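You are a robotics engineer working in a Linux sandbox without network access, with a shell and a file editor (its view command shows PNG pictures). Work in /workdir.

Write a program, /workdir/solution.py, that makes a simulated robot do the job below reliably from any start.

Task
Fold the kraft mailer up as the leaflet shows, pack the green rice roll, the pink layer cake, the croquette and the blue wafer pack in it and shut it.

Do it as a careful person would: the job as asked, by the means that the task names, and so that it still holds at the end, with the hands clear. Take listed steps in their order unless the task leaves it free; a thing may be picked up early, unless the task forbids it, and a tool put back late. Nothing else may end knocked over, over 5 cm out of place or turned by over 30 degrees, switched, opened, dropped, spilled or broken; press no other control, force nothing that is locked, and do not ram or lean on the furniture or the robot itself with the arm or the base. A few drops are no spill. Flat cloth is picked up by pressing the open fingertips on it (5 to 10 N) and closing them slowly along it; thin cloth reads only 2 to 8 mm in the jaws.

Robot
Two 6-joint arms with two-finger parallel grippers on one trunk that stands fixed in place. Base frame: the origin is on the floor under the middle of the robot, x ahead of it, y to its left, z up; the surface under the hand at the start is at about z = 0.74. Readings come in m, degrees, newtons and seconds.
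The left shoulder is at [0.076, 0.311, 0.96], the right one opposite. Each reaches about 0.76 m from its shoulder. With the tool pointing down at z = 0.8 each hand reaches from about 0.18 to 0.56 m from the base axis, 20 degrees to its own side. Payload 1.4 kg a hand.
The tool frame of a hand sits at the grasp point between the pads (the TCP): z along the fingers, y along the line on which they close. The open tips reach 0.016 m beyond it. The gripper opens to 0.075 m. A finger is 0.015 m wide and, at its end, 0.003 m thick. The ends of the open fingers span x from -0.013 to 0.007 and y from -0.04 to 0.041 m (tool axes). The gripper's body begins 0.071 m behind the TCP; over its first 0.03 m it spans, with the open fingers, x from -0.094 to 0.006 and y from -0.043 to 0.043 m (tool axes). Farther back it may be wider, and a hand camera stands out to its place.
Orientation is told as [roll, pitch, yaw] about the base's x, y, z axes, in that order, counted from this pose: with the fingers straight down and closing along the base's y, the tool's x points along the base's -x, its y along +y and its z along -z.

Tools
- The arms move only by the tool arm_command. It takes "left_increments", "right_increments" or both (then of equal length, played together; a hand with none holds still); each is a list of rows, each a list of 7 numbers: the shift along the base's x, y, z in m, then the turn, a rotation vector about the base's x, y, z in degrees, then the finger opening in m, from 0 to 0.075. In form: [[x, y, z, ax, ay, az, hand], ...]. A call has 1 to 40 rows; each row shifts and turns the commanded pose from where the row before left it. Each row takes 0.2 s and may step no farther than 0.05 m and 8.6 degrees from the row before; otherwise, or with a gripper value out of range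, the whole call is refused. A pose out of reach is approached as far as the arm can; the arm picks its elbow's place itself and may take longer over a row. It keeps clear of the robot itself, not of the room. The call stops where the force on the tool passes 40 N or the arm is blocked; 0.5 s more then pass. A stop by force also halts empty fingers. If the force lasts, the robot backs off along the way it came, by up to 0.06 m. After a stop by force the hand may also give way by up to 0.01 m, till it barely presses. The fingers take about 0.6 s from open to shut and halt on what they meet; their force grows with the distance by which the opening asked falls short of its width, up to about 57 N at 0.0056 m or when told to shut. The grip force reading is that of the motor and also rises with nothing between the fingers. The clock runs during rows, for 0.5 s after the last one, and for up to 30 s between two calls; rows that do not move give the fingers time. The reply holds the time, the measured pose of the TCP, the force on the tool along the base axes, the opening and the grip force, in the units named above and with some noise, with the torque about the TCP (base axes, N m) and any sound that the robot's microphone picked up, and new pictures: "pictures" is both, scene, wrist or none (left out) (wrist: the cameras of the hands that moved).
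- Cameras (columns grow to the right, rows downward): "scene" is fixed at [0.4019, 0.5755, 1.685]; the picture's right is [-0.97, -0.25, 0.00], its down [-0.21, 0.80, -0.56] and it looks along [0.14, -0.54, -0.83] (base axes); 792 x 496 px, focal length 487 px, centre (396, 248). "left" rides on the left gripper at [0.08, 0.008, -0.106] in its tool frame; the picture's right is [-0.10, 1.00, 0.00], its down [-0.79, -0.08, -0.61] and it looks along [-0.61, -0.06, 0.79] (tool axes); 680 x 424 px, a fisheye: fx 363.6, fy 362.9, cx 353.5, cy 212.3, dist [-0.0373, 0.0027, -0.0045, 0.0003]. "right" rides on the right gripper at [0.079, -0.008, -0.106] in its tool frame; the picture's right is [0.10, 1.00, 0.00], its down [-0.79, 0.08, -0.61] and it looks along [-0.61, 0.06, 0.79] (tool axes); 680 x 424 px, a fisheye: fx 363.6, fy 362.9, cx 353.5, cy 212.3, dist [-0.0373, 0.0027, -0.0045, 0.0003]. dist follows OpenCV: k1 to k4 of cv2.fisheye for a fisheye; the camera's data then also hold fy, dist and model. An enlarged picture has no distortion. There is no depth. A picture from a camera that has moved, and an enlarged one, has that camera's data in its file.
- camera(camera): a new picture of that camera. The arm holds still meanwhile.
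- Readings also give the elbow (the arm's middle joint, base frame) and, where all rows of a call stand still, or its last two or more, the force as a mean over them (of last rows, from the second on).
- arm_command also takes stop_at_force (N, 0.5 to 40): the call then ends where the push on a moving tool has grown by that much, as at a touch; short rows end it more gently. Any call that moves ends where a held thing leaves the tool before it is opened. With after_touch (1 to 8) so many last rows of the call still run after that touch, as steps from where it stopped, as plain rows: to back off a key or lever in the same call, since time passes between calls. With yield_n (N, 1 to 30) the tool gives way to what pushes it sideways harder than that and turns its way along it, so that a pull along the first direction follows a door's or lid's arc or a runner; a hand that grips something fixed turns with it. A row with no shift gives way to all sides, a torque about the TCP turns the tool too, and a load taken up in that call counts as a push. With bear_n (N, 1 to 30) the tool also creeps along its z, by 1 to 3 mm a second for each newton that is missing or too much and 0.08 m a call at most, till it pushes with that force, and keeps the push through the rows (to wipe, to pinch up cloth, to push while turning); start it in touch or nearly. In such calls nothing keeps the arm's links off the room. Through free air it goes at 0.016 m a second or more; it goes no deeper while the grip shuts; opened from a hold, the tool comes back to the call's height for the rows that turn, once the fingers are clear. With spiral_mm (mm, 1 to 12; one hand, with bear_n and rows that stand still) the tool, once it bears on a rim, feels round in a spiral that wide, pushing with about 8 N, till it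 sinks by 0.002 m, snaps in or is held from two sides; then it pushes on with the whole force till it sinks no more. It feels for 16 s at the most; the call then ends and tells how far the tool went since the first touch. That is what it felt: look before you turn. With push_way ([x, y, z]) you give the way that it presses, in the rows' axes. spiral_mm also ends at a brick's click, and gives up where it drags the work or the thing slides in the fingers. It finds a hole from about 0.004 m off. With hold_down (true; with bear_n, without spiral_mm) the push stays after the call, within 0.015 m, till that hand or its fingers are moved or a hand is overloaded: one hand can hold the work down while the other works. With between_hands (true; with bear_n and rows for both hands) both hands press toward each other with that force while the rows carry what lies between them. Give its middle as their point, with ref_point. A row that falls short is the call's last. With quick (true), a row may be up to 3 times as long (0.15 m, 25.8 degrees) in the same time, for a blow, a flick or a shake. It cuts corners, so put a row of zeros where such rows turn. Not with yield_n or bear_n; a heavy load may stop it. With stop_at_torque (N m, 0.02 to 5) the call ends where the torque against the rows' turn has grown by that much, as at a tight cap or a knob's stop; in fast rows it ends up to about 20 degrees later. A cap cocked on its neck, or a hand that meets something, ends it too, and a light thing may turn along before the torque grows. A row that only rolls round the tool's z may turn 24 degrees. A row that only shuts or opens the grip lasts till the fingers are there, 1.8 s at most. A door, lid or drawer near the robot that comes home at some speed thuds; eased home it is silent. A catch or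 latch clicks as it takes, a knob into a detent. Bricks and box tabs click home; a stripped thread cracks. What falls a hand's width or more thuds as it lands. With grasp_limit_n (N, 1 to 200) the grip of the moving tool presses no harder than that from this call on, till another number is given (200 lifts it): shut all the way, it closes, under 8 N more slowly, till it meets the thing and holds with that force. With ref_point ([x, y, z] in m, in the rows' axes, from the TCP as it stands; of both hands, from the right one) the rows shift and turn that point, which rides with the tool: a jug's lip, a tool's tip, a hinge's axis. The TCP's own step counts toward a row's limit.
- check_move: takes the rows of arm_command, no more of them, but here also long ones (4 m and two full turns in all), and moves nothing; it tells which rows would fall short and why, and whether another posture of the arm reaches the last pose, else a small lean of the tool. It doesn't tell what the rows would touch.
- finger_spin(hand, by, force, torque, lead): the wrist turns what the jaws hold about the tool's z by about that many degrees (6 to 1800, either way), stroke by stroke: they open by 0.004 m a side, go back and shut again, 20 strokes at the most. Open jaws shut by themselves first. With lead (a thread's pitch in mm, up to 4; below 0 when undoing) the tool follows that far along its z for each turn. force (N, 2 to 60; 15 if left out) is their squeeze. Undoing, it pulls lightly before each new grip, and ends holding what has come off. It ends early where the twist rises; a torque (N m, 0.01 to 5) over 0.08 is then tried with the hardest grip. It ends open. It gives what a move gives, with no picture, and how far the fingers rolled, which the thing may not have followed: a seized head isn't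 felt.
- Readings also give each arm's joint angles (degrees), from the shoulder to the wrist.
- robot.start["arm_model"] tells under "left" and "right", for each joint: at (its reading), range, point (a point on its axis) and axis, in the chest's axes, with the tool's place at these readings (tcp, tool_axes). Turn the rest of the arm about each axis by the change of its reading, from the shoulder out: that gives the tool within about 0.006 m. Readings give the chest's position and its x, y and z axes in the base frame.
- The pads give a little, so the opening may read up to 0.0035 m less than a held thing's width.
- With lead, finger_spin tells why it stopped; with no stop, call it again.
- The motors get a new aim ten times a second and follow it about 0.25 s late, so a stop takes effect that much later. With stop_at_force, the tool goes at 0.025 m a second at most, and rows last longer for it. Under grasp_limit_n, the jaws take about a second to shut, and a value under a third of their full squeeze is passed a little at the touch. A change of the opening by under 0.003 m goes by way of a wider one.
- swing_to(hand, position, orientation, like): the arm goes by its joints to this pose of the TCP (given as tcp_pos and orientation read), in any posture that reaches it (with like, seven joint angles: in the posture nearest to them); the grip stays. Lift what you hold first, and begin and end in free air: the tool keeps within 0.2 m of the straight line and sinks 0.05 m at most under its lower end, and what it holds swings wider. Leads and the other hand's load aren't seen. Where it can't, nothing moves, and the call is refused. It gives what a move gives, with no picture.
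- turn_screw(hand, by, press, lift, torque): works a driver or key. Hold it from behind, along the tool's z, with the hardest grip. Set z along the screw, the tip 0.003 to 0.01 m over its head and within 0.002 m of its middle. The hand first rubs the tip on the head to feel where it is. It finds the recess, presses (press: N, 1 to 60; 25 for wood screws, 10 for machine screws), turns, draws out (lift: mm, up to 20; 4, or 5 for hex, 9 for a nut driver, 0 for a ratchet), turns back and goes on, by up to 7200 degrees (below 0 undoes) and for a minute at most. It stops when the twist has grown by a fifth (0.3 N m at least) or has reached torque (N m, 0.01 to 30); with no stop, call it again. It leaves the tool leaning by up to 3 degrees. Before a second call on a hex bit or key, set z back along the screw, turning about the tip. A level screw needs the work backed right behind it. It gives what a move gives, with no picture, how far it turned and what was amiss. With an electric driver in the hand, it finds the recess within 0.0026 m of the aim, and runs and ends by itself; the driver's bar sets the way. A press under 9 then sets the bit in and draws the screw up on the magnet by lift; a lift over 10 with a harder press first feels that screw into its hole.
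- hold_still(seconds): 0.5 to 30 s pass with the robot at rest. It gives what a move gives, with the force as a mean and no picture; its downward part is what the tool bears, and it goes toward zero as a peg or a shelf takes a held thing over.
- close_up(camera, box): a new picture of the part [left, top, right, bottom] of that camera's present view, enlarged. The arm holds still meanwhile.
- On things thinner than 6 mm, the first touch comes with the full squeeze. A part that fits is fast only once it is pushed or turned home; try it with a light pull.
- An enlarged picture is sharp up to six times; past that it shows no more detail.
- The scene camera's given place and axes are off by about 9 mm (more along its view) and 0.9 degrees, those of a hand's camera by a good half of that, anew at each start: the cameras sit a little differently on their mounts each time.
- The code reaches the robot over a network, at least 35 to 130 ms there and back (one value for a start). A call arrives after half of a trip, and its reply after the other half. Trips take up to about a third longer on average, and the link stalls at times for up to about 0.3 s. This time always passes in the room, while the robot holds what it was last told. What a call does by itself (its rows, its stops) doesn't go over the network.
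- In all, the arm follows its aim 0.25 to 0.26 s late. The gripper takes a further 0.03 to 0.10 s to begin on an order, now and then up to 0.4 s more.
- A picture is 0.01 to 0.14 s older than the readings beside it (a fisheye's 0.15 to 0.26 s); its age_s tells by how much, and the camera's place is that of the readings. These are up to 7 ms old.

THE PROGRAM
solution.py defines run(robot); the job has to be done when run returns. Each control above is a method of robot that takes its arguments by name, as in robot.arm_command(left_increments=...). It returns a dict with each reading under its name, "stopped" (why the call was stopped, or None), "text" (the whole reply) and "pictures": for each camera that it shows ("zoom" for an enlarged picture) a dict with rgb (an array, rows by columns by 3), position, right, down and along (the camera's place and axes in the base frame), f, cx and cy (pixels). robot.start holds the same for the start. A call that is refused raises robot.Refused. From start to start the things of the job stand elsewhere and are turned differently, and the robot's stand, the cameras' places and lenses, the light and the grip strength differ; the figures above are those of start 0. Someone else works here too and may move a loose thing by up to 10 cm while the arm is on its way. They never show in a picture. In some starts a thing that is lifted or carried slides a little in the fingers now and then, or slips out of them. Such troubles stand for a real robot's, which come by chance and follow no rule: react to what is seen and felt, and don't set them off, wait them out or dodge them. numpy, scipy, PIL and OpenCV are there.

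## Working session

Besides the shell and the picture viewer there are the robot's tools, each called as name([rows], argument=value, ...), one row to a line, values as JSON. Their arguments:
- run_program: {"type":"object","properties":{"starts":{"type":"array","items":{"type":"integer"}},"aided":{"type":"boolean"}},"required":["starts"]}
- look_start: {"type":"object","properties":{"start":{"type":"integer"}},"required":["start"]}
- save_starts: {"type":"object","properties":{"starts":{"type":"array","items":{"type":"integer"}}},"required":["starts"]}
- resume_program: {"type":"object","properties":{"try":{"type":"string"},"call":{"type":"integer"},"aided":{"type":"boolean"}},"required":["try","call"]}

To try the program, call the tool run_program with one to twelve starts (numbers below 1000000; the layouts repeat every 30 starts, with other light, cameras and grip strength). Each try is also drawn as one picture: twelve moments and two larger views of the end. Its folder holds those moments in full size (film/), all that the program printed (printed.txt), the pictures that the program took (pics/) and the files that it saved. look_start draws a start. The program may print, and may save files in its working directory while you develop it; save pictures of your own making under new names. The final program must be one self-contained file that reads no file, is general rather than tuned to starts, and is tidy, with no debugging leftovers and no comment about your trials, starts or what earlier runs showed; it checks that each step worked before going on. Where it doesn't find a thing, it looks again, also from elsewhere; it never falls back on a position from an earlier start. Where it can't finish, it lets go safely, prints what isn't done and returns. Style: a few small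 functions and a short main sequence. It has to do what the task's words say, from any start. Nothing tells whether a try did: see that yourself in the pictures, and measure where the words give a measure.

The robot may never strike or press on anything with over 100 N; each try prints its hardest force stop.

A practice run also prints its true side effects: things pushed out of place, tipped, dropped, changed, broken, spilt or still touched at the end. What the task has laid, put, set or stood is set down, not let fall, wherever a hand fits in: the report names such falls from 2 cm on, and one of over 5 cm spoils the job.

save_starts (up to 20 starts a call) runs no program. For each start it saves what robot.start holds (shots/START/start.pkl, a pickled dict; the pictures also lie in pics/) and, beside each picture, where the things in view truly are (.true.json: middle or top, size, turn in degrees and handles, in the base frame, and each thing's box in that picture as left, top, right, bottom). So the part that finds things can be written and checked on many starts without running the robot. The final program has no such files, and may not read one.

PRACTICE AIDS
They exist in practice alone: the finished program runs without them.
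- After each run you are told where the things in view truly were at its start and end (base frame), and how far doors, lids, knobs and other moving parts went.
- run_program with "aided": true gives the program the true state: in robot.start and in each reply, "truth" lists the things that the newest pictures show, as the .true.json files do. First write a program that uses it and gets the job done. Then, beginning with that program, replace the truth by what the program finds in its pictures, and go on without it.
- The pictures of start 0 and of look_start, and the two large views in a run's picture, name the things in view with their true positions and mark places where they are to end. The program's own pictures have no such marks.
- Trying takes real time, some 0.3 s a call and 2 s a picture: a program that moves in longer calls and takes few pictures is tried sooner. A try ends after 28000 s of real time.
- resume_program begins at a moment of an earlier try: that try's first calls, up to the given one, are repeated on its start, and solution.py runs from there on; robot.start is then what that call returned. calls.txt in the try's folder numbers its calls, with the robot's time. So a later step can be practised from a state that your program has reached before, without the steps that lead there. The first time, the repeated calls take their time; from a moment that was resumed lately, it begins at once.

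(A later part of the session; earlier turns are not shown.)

```bash
cd /workdir; cat src/a_geom.py src/b_card.py src/c_belief.py
```

```text
"""Fold the kraft mailer, pack the four snacks in it and shut it.

Lengths on the mailer are in millimetres in its own frame: u along the front wall, v from the
front wall towards the lid, z up from the table. All else is in metres in the robot's base frame.
"""
import re
from contextlib import suppress

import cv2
import numpy as np
from scipy.spatial.transform import Rotation

TABLE = 0.74
HANDS = ('left', 'right')
SIDE = {'left': 1, 'right': -1}
AHEAD, LEFT, UP = np.eye(3)
DOWN = np.diag([-1.0, 1.0, -1.0])
TIP = 0.016


class Failed(Exception):
    """A step could not be brought off."""


# ---------------------------------------------------------------- geometry

def turn(vector):
    return Rotation.from_rotvec(np.asarray(vector, float)).as_matrix()


def spin(axis, degrees):
    axis = np.asarray(axis, float)
    return turn(axis / np.linalg.norm(axis) * np.radians(degrees))


def rotvec(matrix):
    return Rotation.from_matrix(matrix).as_rotvec()


def unit(v):
    v = np.asarray(v, float)
    return v / (np.linalg.norm(v, axis=-1, keepdims=True) + 1e-12)


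def wrap(degrees):
    return (degrees + 180.0) % 360.0 - 180.0


def leaning(way, degrees):
    """The direction that leans from the vertical towards a level way by so much."""
    return UP * np.cos(np.radians(degrees)) + unit(way) * np.sin(np.radians(degrees))


def tool_axes(wrist, camera):
    """The tool's axes when, seen from the fingertips, the wrist and the hand camera lie in these directions."""
    z = -unit(wrist)
    x = unit(camera - (camera @ z) * z)
    return np.array([x, np.cross(z, x), z]).T


def project(cam, points):
    d = np.asarray(points) - cam['position']
    x, y, z = d @ cam['right'], d @ cam['down'], d @ cam['along']
    if cam.get('model') == 'fisheye':
        r = np.hypot(x, y) + 1e-12
        t = np.arctan2(r, z)
        scale = t * np.polyval([*cam['dist'][::-1], 1.0], np.minimum(t * t, 2.0)) / r
    else:
        scale = 1.0 / np.maximum(z, 1e-3)
    return np.stack([cam['cx'] + cam['f'] * x * scale, cam['cy'] + cam.get('fy', cam['f']) * y * scale], -1)


def rays(cam, pixels):
    pixels = np.asarray(pixels, float)
    x = (pixels[..., 0] - cam['cx']) / cam['f']
    y = (pixels[..., 1] - cam['cy']) / cam.get('fy', cam['f'])
    z = np.ones_like(x)
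    if cam.get('model') == 'fisheye':
        t = d = np.hypot(x, y) + 1e-12
        for _ in range(8):
            t = d / np.polyval([*cam['dist'][::-1], 1.0], t * t)
        x, y, z = x / d * np.sin(t), y / d * np.sin(t), np.cos(t)
    return unit(np.stack([x, y, z], -1) @ np.array([cam['right'], cam['down'], cam['along']]))


def on_plane(cam, pixels, z):
    d = rays(cam, pixels)
    return cam['position'] + d * ((z - cam['position'][2]) / np.minimum(d[..., 2:], -1e-3))


def sample(image, pixels):
    """Bilinear values of a picture at pixel places of any shape; zero outside it."""
    xy = np.asarray(pixels, np.float32)
    flat = xy.reshape(-1, 2) - 0.5
    flat = np.concatenate([flat, np.zeros((-len(flat) % 512 or 512, 2), np.float32)]).reshape(-1, 512, 2)
    values = cv2.remap(image, flat, None, cv2.INTER_LINEAR, borderMode=cv2.BORDER_CONSTANT)
    return values.reshape((-1,) + image.shape[2:])[:xy.size // 2].reshape(xy.shape[:-1] + image.shape[2:])


class Chain:
    """The kinematics of one arm."""
    JOINTS = [0, 1, 3, 4, 5, 6]

    def __init__(self, model, chest):
        self.zero = np.radians(model['at'])[self.JOINTS]
        self.limits = np.radians(model['range'])[self.JOINTS]
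        self.limits[2, 0] = np.radians(15)
        self.points = np.array(model['point'])[self.JOINTS] + chest
        self.axes = unit(np.array(model['axis'])[self.JOINTS])
        self.tcp = np.array(model['tcp']) + chest
        self.tool = Rotation.from_matrix(np.array(model['tool_axes']).T).as_matrix()

    def forward(self, q):
        """TCP, tool axes, and a point on and the direction of each joint's axis."""
        R, t, points, axes = np.eye(3), np.zeros(3), [], []
        for point, axis, r in zip(self.points, self.axes, turn(self.axes * (q - self.zero)[:, None])):
            points.append(R @ point + t)
            axes.append(R @ axis)
            t, R = R @ (point - r @ point) + t, R @ r
        return R @ self.tcp + t, R @ self.tool, np.array(points), np.array(axes)

    def jacobian(self, q, point):
        _, _, points, axes = self.forward(q)
        return np.vstack([np.cross(axes, point - points).T, axes.T])

    def inverse(self, p, R, q):
        """Joint angles for a pose, searched from q, and by how far they miss it."""
        for _ in range(50):
            p0, R0, points, axes = self.forward(q)
            error = np.r_[p - p0, 0.2 * rotvec(R @ R0.T)]
            if np.linalg.norm(error) < 2e-5:
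                break
            J = np.vstack([np.cross(axes, p0 - points).T, 0.2 * axes.T])
            step = np.linalg.solve(J.T @ J + 1e-4 * np.eye(6), J.T @ error)
            q = np.clip(q + step * min(1.0, 0.4 / (np.abs(step).max() + 1e-12)), *self.limits.T)
        return q, np.linalg.norm(error)


# ---------------------------------------------------------------- the mailer

def mirrored(half):
    return half + [(-u, v) for u, v in half[::-1] if u]


def die_cut():
    """Each panel's parent, a point on its crease, the way it points from there, and its outline."""
    panels = {
        'base': (None, (0, 0), (0, 1), mirrored([(91.7, -58), (91.7, 58)])),
        'front': ('base', (0, -58), (0, -1),
                  mirrored([(0, -108.5), (5, -109.5), (9.2, -113.6), (11, -118.9), (89.4, -118.9), (89.4, -58)])),
        'back': ('base', (0, 58), (0, 1), mirrored([(89.4, 58), (89.4, 120)])),
        'lid': ('back', (0, 120), (0, 1), mirrored([(83.3, 120), (83.3, 233.8)])),
        'tuck': ('lid', (0, 233.8), (0, 1),
                 mirrored([(79.5, 233.8), (79.5, 267), (78, 276.5), (72.6, 284.6), (65.9, 289.1), (58.2, 290.7)])),
    }
    ear = [(89.4, 59.7), (139, 59.7), (142.8, 64), (142.8, 101.7), (118, 115.8), (89.4, 117.8)]
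    for s, side in ((-1, 'L'), (1, 'R')):
        for name, parent, outline in (
                ('front ear', 'front', [(u, -v) for u, v in ear]),
                ('back ear', 'back', ear),
                ('outer', 'base', [(91.7, -58), (153.7, -58), (153.7, 58), (91.7, 58)]),
                ('top', 'outer ' + side, [(153.7, -55.5), (158.6, -55.3), (158.6, 55.3), (153.7, 55.5)]),
                ('inner', 'top ' + side, [(158.6, -55.3), (218.2, -52.3), (218.2, -41), (220.2, -40), (220.2, -21),
                                          (218.2, -20), (218.2, 20), (220.2, 21), (220.2, 40), (218.2, 41),
                                          (218.2, 52.3), (158.6, 55.3)]),
                ('wing', 'lid', [(83.3, 122.2), (92, 123.3), (100.4, 127), (110.2, 134), (121, 145.4),
                                 (129.2, 156.4), (137.3, 169.5), (137.3, 209.5), (83.3, 229.5)])):
            panels[f'{name} {side}'] = (parent, (s * outline[0][0], 0), (s, 0), [(s * u, v) for u, v in outline])
    return panels


PANELS = die_cut()
NAMES = list(PANELS)
CREASES = NAMES[1:]
HALF_CARD = 0.0008
HUB = (0, 56)


def rim_samples(step=6.0):
    """Points along every panel's rim in the flat blank, their outward directions, and their panels."""
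    points, normals, owners = [], [], []
    for k, (_, _, _, outline) in enumerate(PANELS.values()):
        corners = np.array(outline, float)
        sense = np.sign(cv2.contourArea(corners.astype(np.float32), True))
        for a, b in zip(corners, np.roll(corners, -1, 0)):
            n = int(np.linalg.norm(b - a) / step + 0.4)
            for i in range(n):
                points.append([*(a + (b - a) * (i + 0.5) / n), 0.0])
                normals.append(sense * unit([b[1] - a[1], a[0] - b[0], 0.0]))
                owners.append(k)
    return np.array(points) / 1000, np.array(normals), np.array(owners)


def panel_map():
    """The number of the panel at each half millimetre of the flat blank, or -1."""
    image = np.full((1200, 1200), -1, np.int16)
    for k, (_, _, _, outline) in enumerate(PANELS.values()):
        cv2.fillPoly(image, [np.round((np.array(outline) + 300) * 2).astype(np.int32)], k)
    return image


def lineage():
    """Which creases carry which panels."""
    table = np.zeros((len(NAMES), len(CREASES)), bool)
    for k, name in enumerate(NAMES):
        while name != 'base':
            table[k, CREASES.index(name)] = True
            name = PANELS[name][0]
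    return table


RIM, RIM_OUT, RIM_PANEL = rim_samples()
PANEL_MAP = panel_map()
CARRIES = lineage()


class Card:
    """The mailer at a given place (x, y, yaw) with given crease angles, in radians."""

    def __init__(self, state):
        self.origin = np.array([state[0], state[1], TABLE])
        self.yaw = np.degrees(state[2])
        self.axes = turn(UP * state[2])
        self.angle = dict(zip(CREASES, np.degrees(state[3:])))
        R, t, self.pivots, self.hinges = [self.axes], [self.origin + UP * HALF_CARD], [], []
        for name, angle in zip(CREASES, state[3:]):
            parent, point, way, _ = PANELS[name]
            k = NAMES.index(parent)
            point, axis = np.array([*point, 0.0]) / 1000, np.array([way[1], -way[0], 0.0])
            r = turn(axis * angle)
            self.pivots.append(R[k] @ point + t[k])
            self.hinges.append(R[k] @ axis)
            R.append(R[k] @ r)
            t.append(self.pivots[-1] - R[-1] @ point)
        self.R, self.t = np.array(R), np.array(t)

    def at(self, u, v, z):
        return self.origin + self.axes @ np.array([u, v, z]) / 1000

    def way(self, u, v):
        return self.axes @ unit([u, v, 0])

    def local(self, point):
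        return 1000 * (point - self.origin) @ self.axes

    def near(self, x, y, yaw):
        return np.linalg.norm(self.origin[:2] - [x, y]) < 0.03 and abs(wrap(self.yaw - yaw)) < 10

    def on(self, panel, u, v, lift=0.0):
        """Where a point of the flat blank now is; lift is towards the panel's inner face."""
        k = NAMES.index(panel)
        return self.R[k] @ np.array([u, v, lift]) / 1000 + self.t[k]

    def rim(self):
        R = self.R[RIM_PANEL]
        return (np.einsum('nij,nj->ni', R, RIM) + self.t[RIM_PANEL], np.einsum('nij,nj->ni', R, RIM_OUT), R[:, :, 2])

    def hit(self, eye, directions):
        """The first panel that each ray meets (-1 for none), and how far off."""
        eyes = np.einsum('kji,kj->ki', self.R, eye - self.t)
        d = np.einsum('kji,nj->kni', self.R, directions)
        reach = -eyes[:, None, 2] / np.where(np.abs(d[..., 2]) < 1e-9, 1e-9, d[..., 2])
        cell = np.clip((eyes[:, None, :2] + reach[..., None] * d[..., :2]) * 2000 + 600.5, 0, 1199).astype(int)
        inside = (PANEL_MAP[cell[..., 1], cell[..., 0]] == np.arange(len(NAMES))[:, None]) & (reach > 0)
        reach = np.where(inside, reach, np.inf)
        return np.where(inside.any(0), reach.argmin(0), -1), reach.min(0)

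    def motion(self, points, panels):
        """How points of the given panels move with the place and with each crease."""
        J = np.zeros((len(points), 3 + len(CREASES), 3))
        J[:, 0, 0] = J[:, 1, 1] = 1.0
        J[:, 2] = np.cross(UP, points - self.origin)
        J[:, 3:] = np.cross(self.hinges, points[:, None] - np.array(self.pivots)) * CARRIES[panels][..., None]
        return J


# ---------------------------------------------------------------- seeing

def white_balance(picture):
    """Gains for red, green and blue that give the light blue table a set colour in this camera's pictures."""
    rgb = cv2.blur(picture['rgb'].astype(np.float32), (5, 5))
    x, y, _ = on_plane(picture, np.indices(rgb.shape[:2])[::-1].transpose(1, 2, 0) + 0.5, TABLE).transpose(2, 0, 1)
    colours = rgb[(np.abs(x - 0.5) < 0.2) & (np.abs(y) < 0.6)]
    colours = colours[colours.mean(1) > 0.6 * np.percentile(colours.mean(1), 75)]
    ranked = colours[np.argsort(colours[:, 2] / colours[:, 0])]
    return np.array([133, 151, 166]) / np.median(ranked[int(0.75 * len(ranked)):int(0.92 * len(ranked))], 0)


def warmth(rgb):
    """How much redder than blue each pixel is, and how bright."""
    image = cv2.GaussianBlur(rgb.astype(np.float32), (0, 0), 0.8)
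    return (image[..., 0] - image[..., 2]) / (image[..., 0] + image[..., 2] + 40), image.mean(2)


def finger_apex(picture, guess, zoom=4, half=48):
    """The pixel at the very end of the dark finger near the guessed pixel, or None."""
    x0, y0 = int(guess[0] - half), int(guess[1] - half)
    grey = picture['rgb'][y0:y0 + 2 * half + 20, x0:x0 + 2 * half].astype(np.float32).max(2)
    grey = cv2.resize(cv2.GaussianBlur(grey, (0, 0), 0.6), None, fx=zoom, fy=zoom, interpolation=cv2.INTER_CUBIC)
    level = 0.6 * np.percentile(grey, 3) + 0.4 * np.percentile(grey, 70)
    for _ in range(2):
        dark = cv2.morphologyEx((grey < level).astype(np.uint8), cv2.MORPH_OPEN, np.ones((2 * zoom, 2 * zoom)))
        n, labels, stats, _ = cv2.connectedComponentsWithStats(dark)
        blobs = [k for k in range(1, n) if 6 * zoom < stats[k, 1] < len(grey) - 12 * zoom
                 and stats[k, 1] + stats[k, 3] == len(grey)]
        if not blobs:
            return None
        ys, xs = np.nonzero(labels == max(blobs, key=lambda k: stats[k, 4]))
        top = ys.min()
        x = xs[ys < top + 3 * zoom].mean()
        beyond = grey[top - 6 * zoom:top - 3 * zoom, max(0, int(x) - 4 * zoom):int(x) + 4 * zoom]
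        level = 0.5 * (grey[top + 6 * zoom, int(x)] + np.median(beyond))
    return np.array([x0 + (x + 0.5) / zoom, y0 + top / zoom])


class Belief:
    """One Kalman filter for the errors of both arms and all cameras, and for the mailer's place and creases.

    Each joint has a fixed error, one that drifts as it turns, and play that trails its last motion.
    A posture is an array of two rows: the joints' readings, and the side (-1 to 1) their play is on.
    """
    FIXED = {'left': slice(0, 6), 'right': slice(24, 30)}
    DRIFT = {'left': slice(6, 12), 'right': slice(30, 36)}
    PLAY = {'left': slice(12, 18), 'right': slice(36, 42)}
    MOUNT = {'left': slice(18, 24), 'right': slice(42, 48), 'scene': slice(48, 54)}
    CARD = slice(54, 57 + len(CREASES))
    DRIFT_SD = np.radians([0.5, 0.4, 0.4, 0.5, 0.5, 0.5])
    STRIDE = np.r_[0.03, 0.03, np.radians([12] + [30] * len(CREASES))]

    def __init__(self, chains):
        self.chains = chains
        self.x = np.zeros(self.CARD.stop)
        sd = np.full(len(self.x), 1e-3)
        for hand in HANDS:
            sd[self.FIXED[hand]] = np.radians([1.0, 1.5, 1.5, 2.0, 2.0, 2.0])
            sd[self.DRIFT[hand]] = self.DRIFT_SD
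            self.x[self.PLAY[hand]], sd[self.PLAY[hand]] = np.radians(0.2), np.radians(0.15)
            sd[self.MOUNT[hand]] = [0.005] * 3 + [0.009] * 3
        sd[self.MOUNT['scene']] = [0.01] * 3 + [0.014] * 3
        self.P = np.diag(sd ** 2)
        self.seen_from = {}
        self.table_edge = 0.1

    def card(self, x=None):
        return Card((self.x if x is None else x)[self.CARD])

    def index(self, crease):
        return self.CARD.start + 3 + CREASES.index(crease)

    def loosen(self, mm, degrees):
        """The mailer may have been shifted and turned by about so much, and its creases may have eased a little."""
        k = np.arange(self.CARD.start, self.CARD.stop)
        self.P[k, k] += np.r_[mm / 1000, mm / 1000, np.radians([degrees] + [0.7] * len(CREASES))] ** 2

    def expect(self, crease, degrees, give):
        k = self.index(crease)
        self.x[k], self.P[k], self.P[:, k] = np.radians(degrees), 0.0, 0.0
        self.P[k, k] = np.radians(give) ** 2

    def doubt(self, crease, degrees):
        self.P[self.index(crease), self.index(crease)] += np.radians(degrees) ** 2

    def kept(self, hand, q):
        """How much of each joint's changing error still holds at q."""
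        moved = np.abs(q - self.seen_from.get(hand, q))
        return np.exp(-0.5 * (moved / 0.9) ** 2 - moved / 6.0)

    def advance(self, hand, q):
        keep, k = 0.995 * self.kept(hand, q), self.DRIFT[hand]
        self.x[k] *= keep
        self.P[k] *= keep[:, None]
        self.P[:, k] *= keep
        self.P[k, k] += np.diag(self.DRIFT_SD ** 2 * (1 - keep ** 2))
        self.seen_from[hand] = q

    def joint_error(self, hand, posture, x=None):
        x = self.x if x is None else x
        return x[self.FIXED[hand]] + self.kept(hand, posture[0]) * x[self.DRIFT[hand]] - posture[1] * x[self.PLAY[hand]]

    def correction(self, hand, posture, x=None):
        """The rigid motion that takes the hand from where it is read to where it truly is."""
        p0, R0, _, _ = self.chains[hand].forward(posture[0])
        p1, R1, _, _ = self.chains[hand].forward(posture[0] + self.joint_error(hand, posture, x))
        R = R1 @ R0.T
        return R, p1 - R @ p0

    def camera(self, picture, x=None):
        """The picture with its camera's true pose, and how that pose changes with the state."""
        x = self.x if x is None else x
        name, posture = picture['camera'], picture.get('posture')
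        axes = np.array([picture['right'], picture['down'], picture['along']]).T
        mount = x[self.MOUNT[name]]
        position, axes = picture['position'] + axes @ mount[:3], axes @ turn(mount[3:])
        J = np.zeros((6, len(x)))
        if name in HANDS:
            R, t = self.correction(name, posture, x)
            position, axes = R @ position + t, R @ axes
            J[:, self.FIXED[name]] = J[:, self.DRIFT[name]] = self.chains[name].jacobian(posture[0], position)
            J[:, self.PLAY[name]] = -J[:, self.FIXED[name]] * posture[1]
        J[:, self.MOUNT[name]] = np.kron(np.eye(2), axes)
        return dict(picture, position=position, right=axes[:, 0], down=axes[:, 1], along=axes[:, 2]), J

    def calibrate_mount(self, picture, tcp, tool, opening):
        """Find the hand camera's place on the gripper from both fingertips in its picture."""
        k = self.MOUNT[picture['camera']]
        tips = tcp + np.array([[0.0055, s * (opening / 2 + 0.0016), 0.0155] for s in (-1, 1)]) @ tool.T
        axes = np.array([picture['right'], picture['down'], picture['along']]).T

        def pixels(mount):
            right, down, along = (axes @ turn(mount[3:])).T
            return project(dict(picture, position=picture['position'] + axes @ mount[:3],
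                                right=right, down=down, along=along), tips).ravel()

        found = [finger_apex(picture, guess) for guess in pixels(self.x[k]).reshape(2, 2)]
        if found[0] is None or found[1] is None:
            return False
        x, J = self.x, np.zeros((4, len(self.x)))
        for _ in range(3):
            J[:, k] = np.array([pixels(x[k] + d) - pixels(x[k]) for d in 1e-5 * np.eye(6)]).T / 1e-5
            surprise = np.ravel(found) - pixels(x[k]) + J @ (x - self.x)
            S = J @ self.P @ J.T + 0.4 ** 2 * np.eye(4)
            gain = self.P @ J.T @ np.linalg.inv(S)
            x = self.x + gain @ surprise
        if surprise @ np.linalg.solve(S, surprise) > 25:
            return False
        self.x, self.P = x, self.P - gain @ J @ self.P
        return True

    def outline(self, picture, x):
        """The mailer's outline in a picture: pixels, outward normals, and their rates of change with the state."""
        cam, Jcam = self.camera(picture, x)
        card = self.card(x)
        points, out, faces = card.rim()
        sight = unit(points - cam['position'])
        away = unit(np.cross(sight, np.cross(out, faces)))
        away *= np.sign(np.sum(away * out, 1))[:, None]
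        points = points + HALF_CARD * faces * np.sign(np.sum(away * faces, 1))[:, None]
        pixels = project(cam, points)
        height, width = picture['rgb'].shape[:2]
        keep = (np.abs(pixels - [width / 2, height / 2]) < [width / 2 - 3, height / 2 - 3]).all(1)
        keep &= sight @ cam['along'] > 0.3
        for gap in (0.001, 0.003):
            keep &= card.hit(cam['position'], unit(points + gap * away - cam['position']))[0] < 0
        points, pixels, away, panels = points[keep], pixels[keep], away[keep], RIM_PANEL[keep]
        rate = np.stack([project(cam, points + d) - pixels for d in 1e-5 * np.eye(3)], -1) / 1e-5
        along = unit(np.einsum('nij,nj->ni', rate, np.cross(out, faces)[keep]))
        normal = along[:, ::-1] * [1, -1]
        normal *= np.sign(np.einsum('ni,nij,nj->n', normal, rate, away))[:, None]
        G = np.einsum('ni,nij->nj', normal, rate)
        J = -np.hstack([G, np.cross(points - cam['position'], G)]) @ Jcam
        J[:, self.CARD] = np.einsum('nkj,nj->nk', card.motion(points, panels), G)
        return pixels, normal, J, panels

    def update(self, pictures, unsure=()):
        """Fit the state to pictures, searching widely for the mailer's place and for the creases that are unsure."""
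        views = [(picture, *warmth(picture['rgb'])) for picture in pictures]
        for picture in pictures:
            if picture['camera'] in HANDS:
                self.advance(picture['camera'], picture['posture'][0])
        x, P = self.x.copy(), self.P.copy()
        for view in views:
            self.fit_edges(*view)
        jump = self.better_overlap(views, [0, 1, 2] + [3 + CREASES.index(crease) for crease in unsure])
        if jump.any():
            x[self.CARD] = self.x[self.CARD] + jump
            P[self.CARD, self.CARD] += np.diag(((jump != 0) * self.STRIDE / 4) ** 2)
            self.x, self.P = x, P
            self.loosen(4, 2)
            for view in views:
                self.fit_edges(*view)

    def votes(self, picture, warm, light):
        """The picture's camera, and at every fourth pixel how much speaks for card there rather than for table."""
        cam, warm, light = self.camera(picture)[0], warm[2::4, 2::4], light[2::4, 2::4]
        x, y, _ = on_plane(cam, np.indices(warm.shape)[::-1].transpose(1, 2, 0) * 4 + 2.5, TABLE).transpose(2, 0, 1)
        kraft = (warm > 0.09) & (light > 45) & (np.abs(x - self.table_edge - 0.23) < 0.22) & (np.abs(y) < 0.5)
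        return cam, (kraft * 1.0 - ((warm < -0.05) & (light > 70))) / max(kraft.sum(), 600)

    def better_overlap(self, views, free):
        """The change in these entries of the mailer's state that makes it cover the kraft in the pictures best."""
        ballots = [self.votes(*view) for view in views]

        def score(jump):
            rim, total = Card(self.x[self.CARD] + jump).rim()[0], 0.0
            for cam, votes in ballots:
                pixels = np.clip(np.round(project(cam, rim) / 4 - 0.6), -500, 500).astype(np.int32)
                mask = np.zeros(votes.shape, np.uint8)
                for k in range(len(NAMES)):
                    cv2.fillPoly(mask, [pixels[RIM_PANEL == k]], 1)
                total += votes[mask > 0].sum() / len(ballots)
            return total - 0.02 * jump[:3].any() - 0.008 * np.count_nonzero(jump[3:]) - 0.003 * np.abs(jump / self.STRIDE).sum()

        steps = [size * row for row in np.diag(self.STRIDE)[free] for size in (-3, -2, -1, -0.5, -0.25, 0.25, 0.5, 1, 2, 3)]
        jump = np.zeros_like(self.STRIDE)
        best = score(jump)
        first = best  #D
        for _ in range(12):
            scores = [score(jump + step) for step in steps]
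            if max(scores) <= best:
                break
            jump, best = jump + steps[np.argmax(scores)], max(scores)
        self.overlap = first, best, jump  #D
        return jump

    def fit_edges(self, picture, warm, light):
        """Fit the state to the edges between card and table near the expected outline."""
        x, spread = self.x, self.P
        information = np.linalg.inv(self.P)
        for tolerance in (6.0, 4.0, 2.5, 1.5, 1.0, 0.8):
            pixels, normal, J, panels = self.outline(picture, x)
            if len(pixels) < 10:
                return
            reach = np.minimum(2.5 * np.sqrt(np.einsum('ni,ij,nj->n', J, spread, J)) + 2 * tolerance, 70)
            steps = np.arange(-int(reach.max()) - 5, int(reach.max()) + 5.5, 0.5)
            line = pixels[:, None] + steps[None, :, None] * normal[:, None]
            w, lit = sample(warm, line), sample(light, line) > 45
            edge = (w[:, 6:-10] - w[:, 10:-6]) * (lit[:, :-16] & lit[:, 16:] & (w[:, :-16] > 0.09) & (w[:, 16:] < 0.02))
            steps = steps[8:-8]
            edge *= np.abs(steps) <= reach[:, None]
            peak = (edge[:, 1:-1] >= edge[:, :-2]) & (edge[:, 1:-1] > edge[:, 2:]) & (edge[:, 1:-1] > 0.04)
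            nearest = np.where(peak, np.abs(steps[1:-1]), np.inf).argmin(1) + 1
            ok = peak.any(1)
            if ok.sum() < 10:
                return
            offset, Jk = steps[nearest][ok], J[ok]
            step = np.zeros_like(x)
            for scale in np.geomspace(max(np.median(np.abs(offset)), tolerance), tolerance, 6):
                weight = 1 / (1 + ((offset - Jk @ step) / scale) ** 2) ** 2 / (1.5 * scale) ** 2
                spread = np.linalg.inv(information + (Jk.T * weight) @ Jk)
                step = spread @ (Jk.T @ (weight * offset) - information @ (x - self.x))
            x = x + step
        self.x, self.P = x, (spread + spread.T) / 2
        self.trace[picture['camera']] = (pixels, pixels[ok] + offset[:, None] * normal[ok], np.abs(offset - Jk @ step) < 2)  #D
```

```bash
cd /workdir; cat src/d_rig.py src/e_find.py src/f_flat.py
```

```text
# ---------------------------------------------------------------- moving

class Hand:
    """One arm's readings and the pose that it was last told."""
    LAG = np.radians([0.18, 0.45, 0.42, 0.35, 0.22, 0.22])
    STIFFNESS = np.array([80.0, 80.0, 80.0, 40.0, 12.0, 15.0])
    push = np.zeros(3)

    def __init__(self, name, belief, reply):
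        self.name, self.belief, self.chain = name, belief, belief.chains[name]
        self.sense = np.zeros(6)
        self.read(reply)
        self.told_opening = float(np.clip(self.opening, 0, 0.075))
        self.settle()

    def read(self, reply):
        self.q = np.radians(reply[self.name + '_joint angles'])[Chain.JOINTS]
        self.tcp = np.array(reply[self.name + '_tcp_pos'])
        self.tool = Rotation.from_euler('xyz', reply[self.name + '_orientation'], degrees=True).as_matrix() @ DOWN
        self.force = np.array(reply[self.name + '_wrist_force'])
        self.opening = reply[self.name + '_gripper_width']

    def settle(self):
        """Take it that the arm has been told to stay where it is."""
        self.told, self.push = (self.tcp, self.tool), np.zeros(3)
        self.aim = self.pose()
        self.aim_q = self.q + self.belief.joint_error(self.name, self.posture())

    def take_back(self, rows, metres, degrees):
        """The first of these last rows fell short by so much and the others were not played. Returns the way lost."""
        goal, (p, R) = self.told[0], self.told
        for row in np.array(rows)[:0:-1]:
            p, R = p - row[:3], turn(-np.radians(row[3:6])) @ R
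        self.settle()
        self.told = p - metres * unit(rows[0][:3]), turn(-np.radians(degrees) * unit(rows[0][3:6])) @ R
        return np.linalg.norm(goal - self.told[0])

    def posture(self):
        return np.array([self.q, self.sense])

    def pose(self):
        """Where the point between the fingertips truly is, and the tool's axes."""
        R, t = self.belief.correction(self.name, self.posture())
        return R @ (self.tcp + TIP * self.tool[:, 2]) + t, R @ self.tool

    def reaches(self, tip, R, stretch=0.495):
        """Whether the arm takes this pose with some play left in its joints and the wrist no farther out than so."""
        q, miss = self.chain.inverse(tip - TIP * R[:, 2], R, self.chain.zero)
        points = self.chain.forward(q)[2]
        spare = np.minimum(q - self.chain.limits[:, 0], self.chain.limits[:, 1] - q).min()
        return miss < 1e-3 and spare > 0.07 and np.linalg.norm(points[3] - points[1]) < stretch

    def within_reach(self, tip, R):
        """These axes, leaned towards the shoulder as far as the arm needs to reach tip with a bent elbow."""
        across = np.cross(UP, self.chain.points[1] - tip)
        leaned = (spin(across, lean) @ R for lean in range(0, 60, 3))
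        return next((axes for axes in leaned if self.reaches(tip, axes, 0.475)), R)

    def steer(self, tip, R, push):
        """The TCP pose to ask for so that the fingertips truly come to tip and push there with a force."""
        q, miss = self.chain.inverse(tip - TIP * R[:, 2], R, self.aim_q)
        if miss > 0.08:
            raise Failed(f'the {self.name} hand cannot reach where it is needed')
        self.sense = np.clip(self.sense + (q - self.aim_q) / np.radians(0.25), -1, 1)
        self.aim, self.aim_q, self.push = (tip, R), q, push
        self.miss = miss  #D
        lean = push @ self.chain.jacobian(q, tip)[:3] / self.STIFFNESS
        q = q - self.belief.joint_error(self.name, np.array([q, self.sense])) + self.sense * self.LAG + lean
        return self.chain.forward(np.clip(q, *self.chain.limits.T))[:2]

    def row(self, tip, R, opening, push):
        """The row of arm_command that takes the hand there from where it was last told to be."""
        p, R = self.steer(tip, R, push)
        shift, angle = p - self.told[0], np.degrees(rotvec(R @ self.told[1].T))
        cut = min(1.0, 0.049 / (np.linalg.norm(shift) + 1e-9), 8.5 / (np.linalg.norm(angle) + 1e-9))
        self.told = (self.told[0] + cut * shift, turn(np.radians(cut * angle)) @ self.told[1])
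        self.told_opening = float(np.clip(opening, 0, 0.075))
        return [*map(float, cut * shift), *map(float, cut * angle), self.told_opening]


class Rig:
    """The robot, moved by where its fingertips are truly to go."""
    clicks = 0

    def __init__(self, robot):
        self.robot = robot
        start = robot.start
        self.belief = Belief({h: Chain(start['arm_model'][h], np.array(start['chest position'])) for h in HANDS})
        self.hands = {h: Hand(h, self.belief, start) for h in HANDS}
        self.gains = {camera: white_balance(picture) for camera, picture in start['pictures'].items()}
        self.holds, self.packed = {}, set()
        self.room = (-0.3, 0.3)
        self.lid_hand, self.front_hand = HANDS

    def station(self, half, reach):
        """The x, y and bearing of the place nearest the robot's middle that has so much free table to each side."""
        right, left = self.room
        half = min(half, (left - right) / 2)
        y = np.clip(0.0, right + half, left - half)
        return reach - y * y, y, 95 * y

    def wait(self, seconds):
        self.take(self.robot.hold_still(seconds=seconds))

    def take(self, reply):
        for hand in self.hands.values():
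            hand.read(reply)
        self.reply = reply  #D
        self.clicks += sum(line.count('click') for line in reply['text'].split('\n') if line.startswith('heard'))
        return reply

    def picture(self, camera):
        picture = dict(self.robot.camera(camera=camera)['pictures'][camera], camera=camera)
        picture['rgb'] = np.clip(picture['rgb'] * self.gains[camera] + 0.5, 0, 255).astype(np.uint8)
        if camera in HANDS:
            picture['posture'] = self.hands[camera].posture()
        return picture

    def plan(self, goals, speed, turning):
        """The rows, played together, that lead each named hand straight to its (tip, axes, opening, push)."""
        legs, count = {}, 1
        for name, goal in goals.items():
            hand = self.hands[name]
            tip, R, opening, push = (*goal, np.zeros(3))[:4]
            tip, R = hand.aim[0] if tip is None else tip, hand.aim[1] if R is None else R
            swing = rotvec(R @ hand.aim[1].T)
            shift = tip - TIP * R[:, 2] - hand.aim[0] + TIP * hand.aim[1][:, 2]
            count = max(count, np.linalg.norm(shift) / speed, np.degrees(np.linalg.norm(swing)) / turning,
                        np.linalg.norm(push - hand.push) / 5.0)
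            legs[name] = (*hand.aim, hand.told_opening, hand.push, tip, swing,
                          hand.told_opening if opening is None else opening, push)
        return [{name: self.hands[name].row(tip0 + s * (tip - tip0), turn(s * swing) @ R0,
                                            opening0 + s * (opening - opening0), push0 + s * (push - push0))
                 for name, (tip0, R0, opening0, push0, tip, swing, opening, push) in legs.items()}
                for s in np.linspace(0, 1, 1 + int(np.ceil(count - 1e-6)))[1:]]

    def move(self, paths, speed=0.03, turning=7.5, rest=0, **options):
        """Lead each named hand through its list of (tip, axes, opening, push); None keeps what it had.

        The lists are played together. speed and turning are the most for one row.
        """
        rows, legs, before = [], [], {name: dict(vars(self.hands[name])) for name in paths}
        try:
            for k in range(max(len(path) for path in paths.values())):
                rows += self.plan({name: path[min(k, len(path) - 1)] for name, path in paths.items()}, speed, turning)
                legs += [k] * (len(rows) - len(legs))
        except Failed:
            for name in paths:
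                vars(self.hands[name]).update(before[name])
            raise
        rows += [{name: [0.0] * 6 + row[6:] for name, row in rows[-1].items()}] * rest
        for first in range(0, len(rows), 40):
            chunk = {name + '_increments': [row[name] for row in rows[first:first + 40]] for name in paths}
            reply = self.take(self.robot.arm_command(**chunk, pictures='none', **options))
            short = re.findall(r'(left|right) hand out of reach.*?row (\d+).*?short by ([\d.]+) m and ([\d.]+)', reply['text'])
            if not reply['stopped'] and not short:
                continue
            last = first + int(re.search(r'row (\d+)|$', reply['stopped'] or 'row ' + short[0][1]).group(1) or 1) - 1
            leg = legs[min(last, len(legs) - 1)]
            for name in paths:
                self.hands[name].told_opening = rows[last][name][6]
            if reply['stopped']:
                for hand in self.hands.values():
                    hand.settle()
                if 'left the tool' not in reply['stopped']:
                    raise Failed('a hand was stopped on its way')
            else:
                leg, lost = leg + 1, {name: (float(m), float(degrees)) for name, _, m, degrees in short}
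                off = max(self.hands[name].take_back([row[name] for row in rows[last:]], *lost.get(name, (0, 0)))
                          for name in paths)
                if leg > legs[-1]:
                    if off > 0.035:
                        raise Failed('a hand could not get to where it is needed')
                    return
            return self.move({name: path[min(leg, len(path) - 1):] for name, path in paths.items()},
                             speed, turning, rest, **options)

    def travel(self, goals):
        """Go straight through free air to a (tip, axes, opening) each, turning the way that the joints allow."""
        paths = {}
        for name, (tip, R, opening) in goals.items():
            hand = self.hands[name]
            q = hand.chain.inverse(tip - TIP * R[:, 2], R, hand.chain.zero)[0]
            count = 1 + int(np.abs(q - hand.aim_q).max() / np.radians(60))
            paths[name] = [(hand.aim[0] + s * (tip - hand.aim[0]), hand.chain.forward(hand.aim_q + s * (q - hand.aim_q))[1],
                            opening) for s in np.arange(1, count) / count] + [(tip, R, opening)]
        self.move(paths, speed=0.045)

    def look(self, *cameras, mm=2.0, unsure=()):
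        """Bring the belief up to date with new pictures, and return the mailer as it now is."""
        self.belief.loosen(mm, mm / 2)
        self.belief.update([self.picture(camera) for camera in cameras], unsure)
        return self.belief.card()

    def park(self, *names):
        """Raise hands beside the mailer, with their cameras on it."""
        y = self.belief.card().origin[1]
        self.travel({name: (np.array([0.36, y + SIDE[name] * 0.25, 0.95]), tool_axes(UP, SIDE[name] * LEFT), 0.075)
                     for name in names})

    def press_on(self, name, point, axes, force):
        """Set a hand's shut fingertips down on a point and keep them pressing there."""
        self.travel({name: (point + UP * 0.1, axes, 0.0)})
        self.move({name: [(point + UP * 0.012, None, None)]}, speed=0.045)
        self.move({name: [(point - UP * 0.006, None, None)]}, speed=0.004)
        self.move({name: [(point, None, None, -force * UP)]})

    def lift_off(self, name, height=0.1):
        tip = self.hands[name].pose()[0]
        self.move({name: [(tip, None, None), (tip + UP * height, None, None)]}, speed=0.04)

    def riding(self, name, panel):
        """A function that gives, for any state of the mailer, the hand's pose if it keeps its place on a panel."""
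        card, k, (tip, axes) = self.belief.card(), NAMES.index(panel), self.hands[name].aim
        tip, axes = (tip - card.t[k]) @ card.R[k], card.R[k].T @ axes
        return lambda card: (card.R[k] @ tip + card.t[k], card.R[k] @ axes, 0.0)


# ---------------------------------------------------------------- finding things

CELL = 0.004
GRID = np.stack(np.meshgrid(np.arange(0.1, 0.85, CELL), np.arange(-0.72, 0.66, CELL), TABLE, indexing='ij'), -1)[:, :, 0]


def from_above(cam, image, z=TABLE):
    """A picture laid out on the grid of the table, zero where it does not reach."""
    points = GRID + UP * (z - TABLE)
    return sample(image, project(cam, points)) * (unit(points - cam['position']) @ cam['along'] > 0.4)


def blank_rings():
    """A band just inside and one just outside the flat blank's outline, centred on the base panel."""
    size = int(0.32 / CELL)
    mask = np.zeros((2 * size + 1, 2 * size + 1), np.uint8)
    for _, _, _, outline in PANELS.values():
        cv2.fillPoly(mask, [np.round(np.array(outline)[:, ::-1] / 1000 / CELL + size).astype(np.int32)], 1)
    disc = cv2.getStructuringElement(cv2.MORPH_ELLIPSE, (11, 11))
    return (mask - cv2.erode(mask, disc)).astype(np.float32), (cv2.dilate(mask, disc) - mask).astype(np.float32)


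def find_blank(belief, pictures):
    """The place at which the flat blank best fits all pictures."""
    maps = []
    for picture in pictures:
        cam, (warm, light) = belief.camera(picture)[0], warmth(picture['rgb'])
        maps.append([from_above(cam, (test & (light > 50)).astype(np.float32)) for test in (warm > 0.09, warm < -0.05)])
    rings, best = blank_rings(), (0.0, None)
    size = len(rings[0])
    for yaw in range(-180, 180, 4):
        warp = cv2.getRotationMatrix2D((size // 2, size // 2), yaw, 1.0)
        inner, outer = (cv2.warpAffine(ring, warp, (size, size)) / ring.sum() for ring in rings)
        total = 0.0
        for kraft, blue in maps:
            fit = (cv2.filter2D(kraft, -1, inner - 0.5 * outer, borderType=cv2.BORDER_CONSTANT)
                   + cv2.filter2D(blue, -1, outer - inner, borderType=cv2.BORDER_CONSTANT)) / 2
            total = total + cv2.dilate(fit, np.ones((7, 7))) + 0.2 * fit
        if total.max() > best[0]:
            best = (total.max(), [*GRID[np.unravel_index(total.argmax(), total.shape)][:2], np.radians(yaw)])
    return best[1]


def free_table(belief, pictures):
    """The x of the table's near edge, and the y at which the room round the blank ends to the right and left."""
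    card = belief.card()
    flat = np.clip(((GRID - card.origin) @ card.axes)[..., :2] * 2000 + 600, 0, 1199).astype(int)
    blank = (PANEL_MAP[flat[..., 1], flat[..., 0]] >= 0).astype(np.uint8)
    near = cv2.dilate(blank, np.ones((7, 7))) > 0
    table, taken = np.zeros(blank.shape, bool), np.zeros(blank.shape, np.uint8)
    for picture in pictures:
        warm, light = (from_above(belief.camera(picture)[0], image) for image in warmth(picture['rgb']))
        table |= (light > 95) & (warm < -0.06)
        taken |= (light > 95) & (warm > -0.04) & ~near
    x, y = GRID[..., 0], GRID[..., 1]
    rows = cv2.erode((table & (np.abs(y) < 0.45)).astype(np.uint8), np.ones((7, 7))).sum(1) > 10
    edge = x[rows.argmax(), 0] - 3 * CELL
    taken = cv2.morphologyEx(taken & ~table, cv2.MORPH_OPEN, np.ones((5, 5))) > 0
    taken &= (x > edge + 0.03) & (x < min(edge + 0.4, 0.62))
    middle = card.at(*HUB, 0)[1]
    return edge, y[taken & (y < middle)].max(initial=-0.4), y[taken & (y > middle)].min(initial=0.4)


# ---------------------------------------------------------------- the flat blank

def survey(rig, middle, calibrate=False):
    """Look at the flat blank from above with both hands and the scene camera."""
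    rig.move({name: [(np.array([0.38, 0.5 * middle + side * 0.27, 0.97]), tool_axes(UP, side * LEFT), 0.075)]
              for name, side in SIDE.items()}, speed=0.045, rest=1)
    pictures = [rig.picture(camera) for camera in (*HANDS, 'scene')]
    belief = rig.belief
    for picture, hand in zip(pictures, rig.hands.values()):
        if calibrate:
            belief.calibrate_mount(picture, hand.tcp, hand.tool, hand.opening)
    belief.x[belief.CARD][:3] = find_blank(belief, pictures)
    belief.loosen(12, 3)
    belief.update(pictures)
    return pictures


def drag(rig, shift, angle, force=10.0):
    """Press on the blank with both hands, and slide and turn it under them."""
    hub = rig.belief.card().at(*HUB, 1.6)
    shift, angle = shift / 0.72, angle / 0.72 + np.clip(angle, -6, 6)
    above, landing, slide = {}, {}, {}
    for name, side in SIDE.items():
        way = np.array([hub + s * shift + spin(UP, (s - 0.5) * angle) @ LEFT * side * 0.085
                        for s in np.linspace(0, 1, 5)])
        way = np.vstack([way, way[-1] + 0.016 * unit(way[-1] - way[-2])])
        axes = [rig.hands[name].within_reach(p, tool_axes(leaning(side * LEFT, 10), -AHEAD)) for p in way]
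        above[name] = [(way[0] + UP * z, axes[0], 0.0) for z in (0.05, 0.012)]
        landing[name] = [(way[0] - UP * 0.006, None, None)]
        slide[name] = [(way[0], None, None, -force * UP)] + [
            (p, R, None, force * (0.42 * ahead - UP)) for p, R, ahead in zip(way, axes, unit(np.gradient(way, axis=0)))]
    rig.move(above, speed=0.045)
    rig.move(landing, speed=0.004)
    rig.move(slide, speed=0.015)
    rig.move({name: [(hand.pose()[0], None, None), (hand.pose()[0] + UP * 0.05, None, None)]
              for name, hand in rig.hands.items()})


def lay_out(rig):
    """Bring the blank between the trays, with its front wall towards one hand and its lid towards the other."""
    edge, *rig.room = free_table(rig.belief, survey(rig, 0.0, calibrate=True))
    rig.belief.table_edge = edge
    x, middle, _ = rig.station(0.245, 0.38)
    side = 1 if middle + 0.03 * rig.belief.card().axes[0, 0] > 0 else -1
    rig.lid_hand, rig.front_hand = HANDS[::side]
    yaw = 90 * side - 90
    log('table', round(edge, 3), np.round(rig.room, 3).tolist(), round(middle, 3), side)  #D
    for _ in range(12):
        card = rig.belief.card()
        angle = wrap(yaw - card.yaw)
        y = rig.station(0.28, 0.38)[1] if abs(angle) > 50 else middle - 0.03 * side
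        shift = np.array([max(x, edge + 0.1), y, TABLE]) - card.at(*HUB, 0)
        log('off', 1000 * shift, round(angle, 1))  #D
        if abs(angle) < 8 and np.linalg.norm(shift) < 0.02:
            return
        most = 50 if np.linalg.norm(shift) < 0.06 else 15
        drag(rig, shift * min(1.0, 0.09 / np.linalg.norm(shift)), np.clip(angle, -most, most))
        survey(rig, middle)
    raise Failed('the blank could not be slid into place')
```

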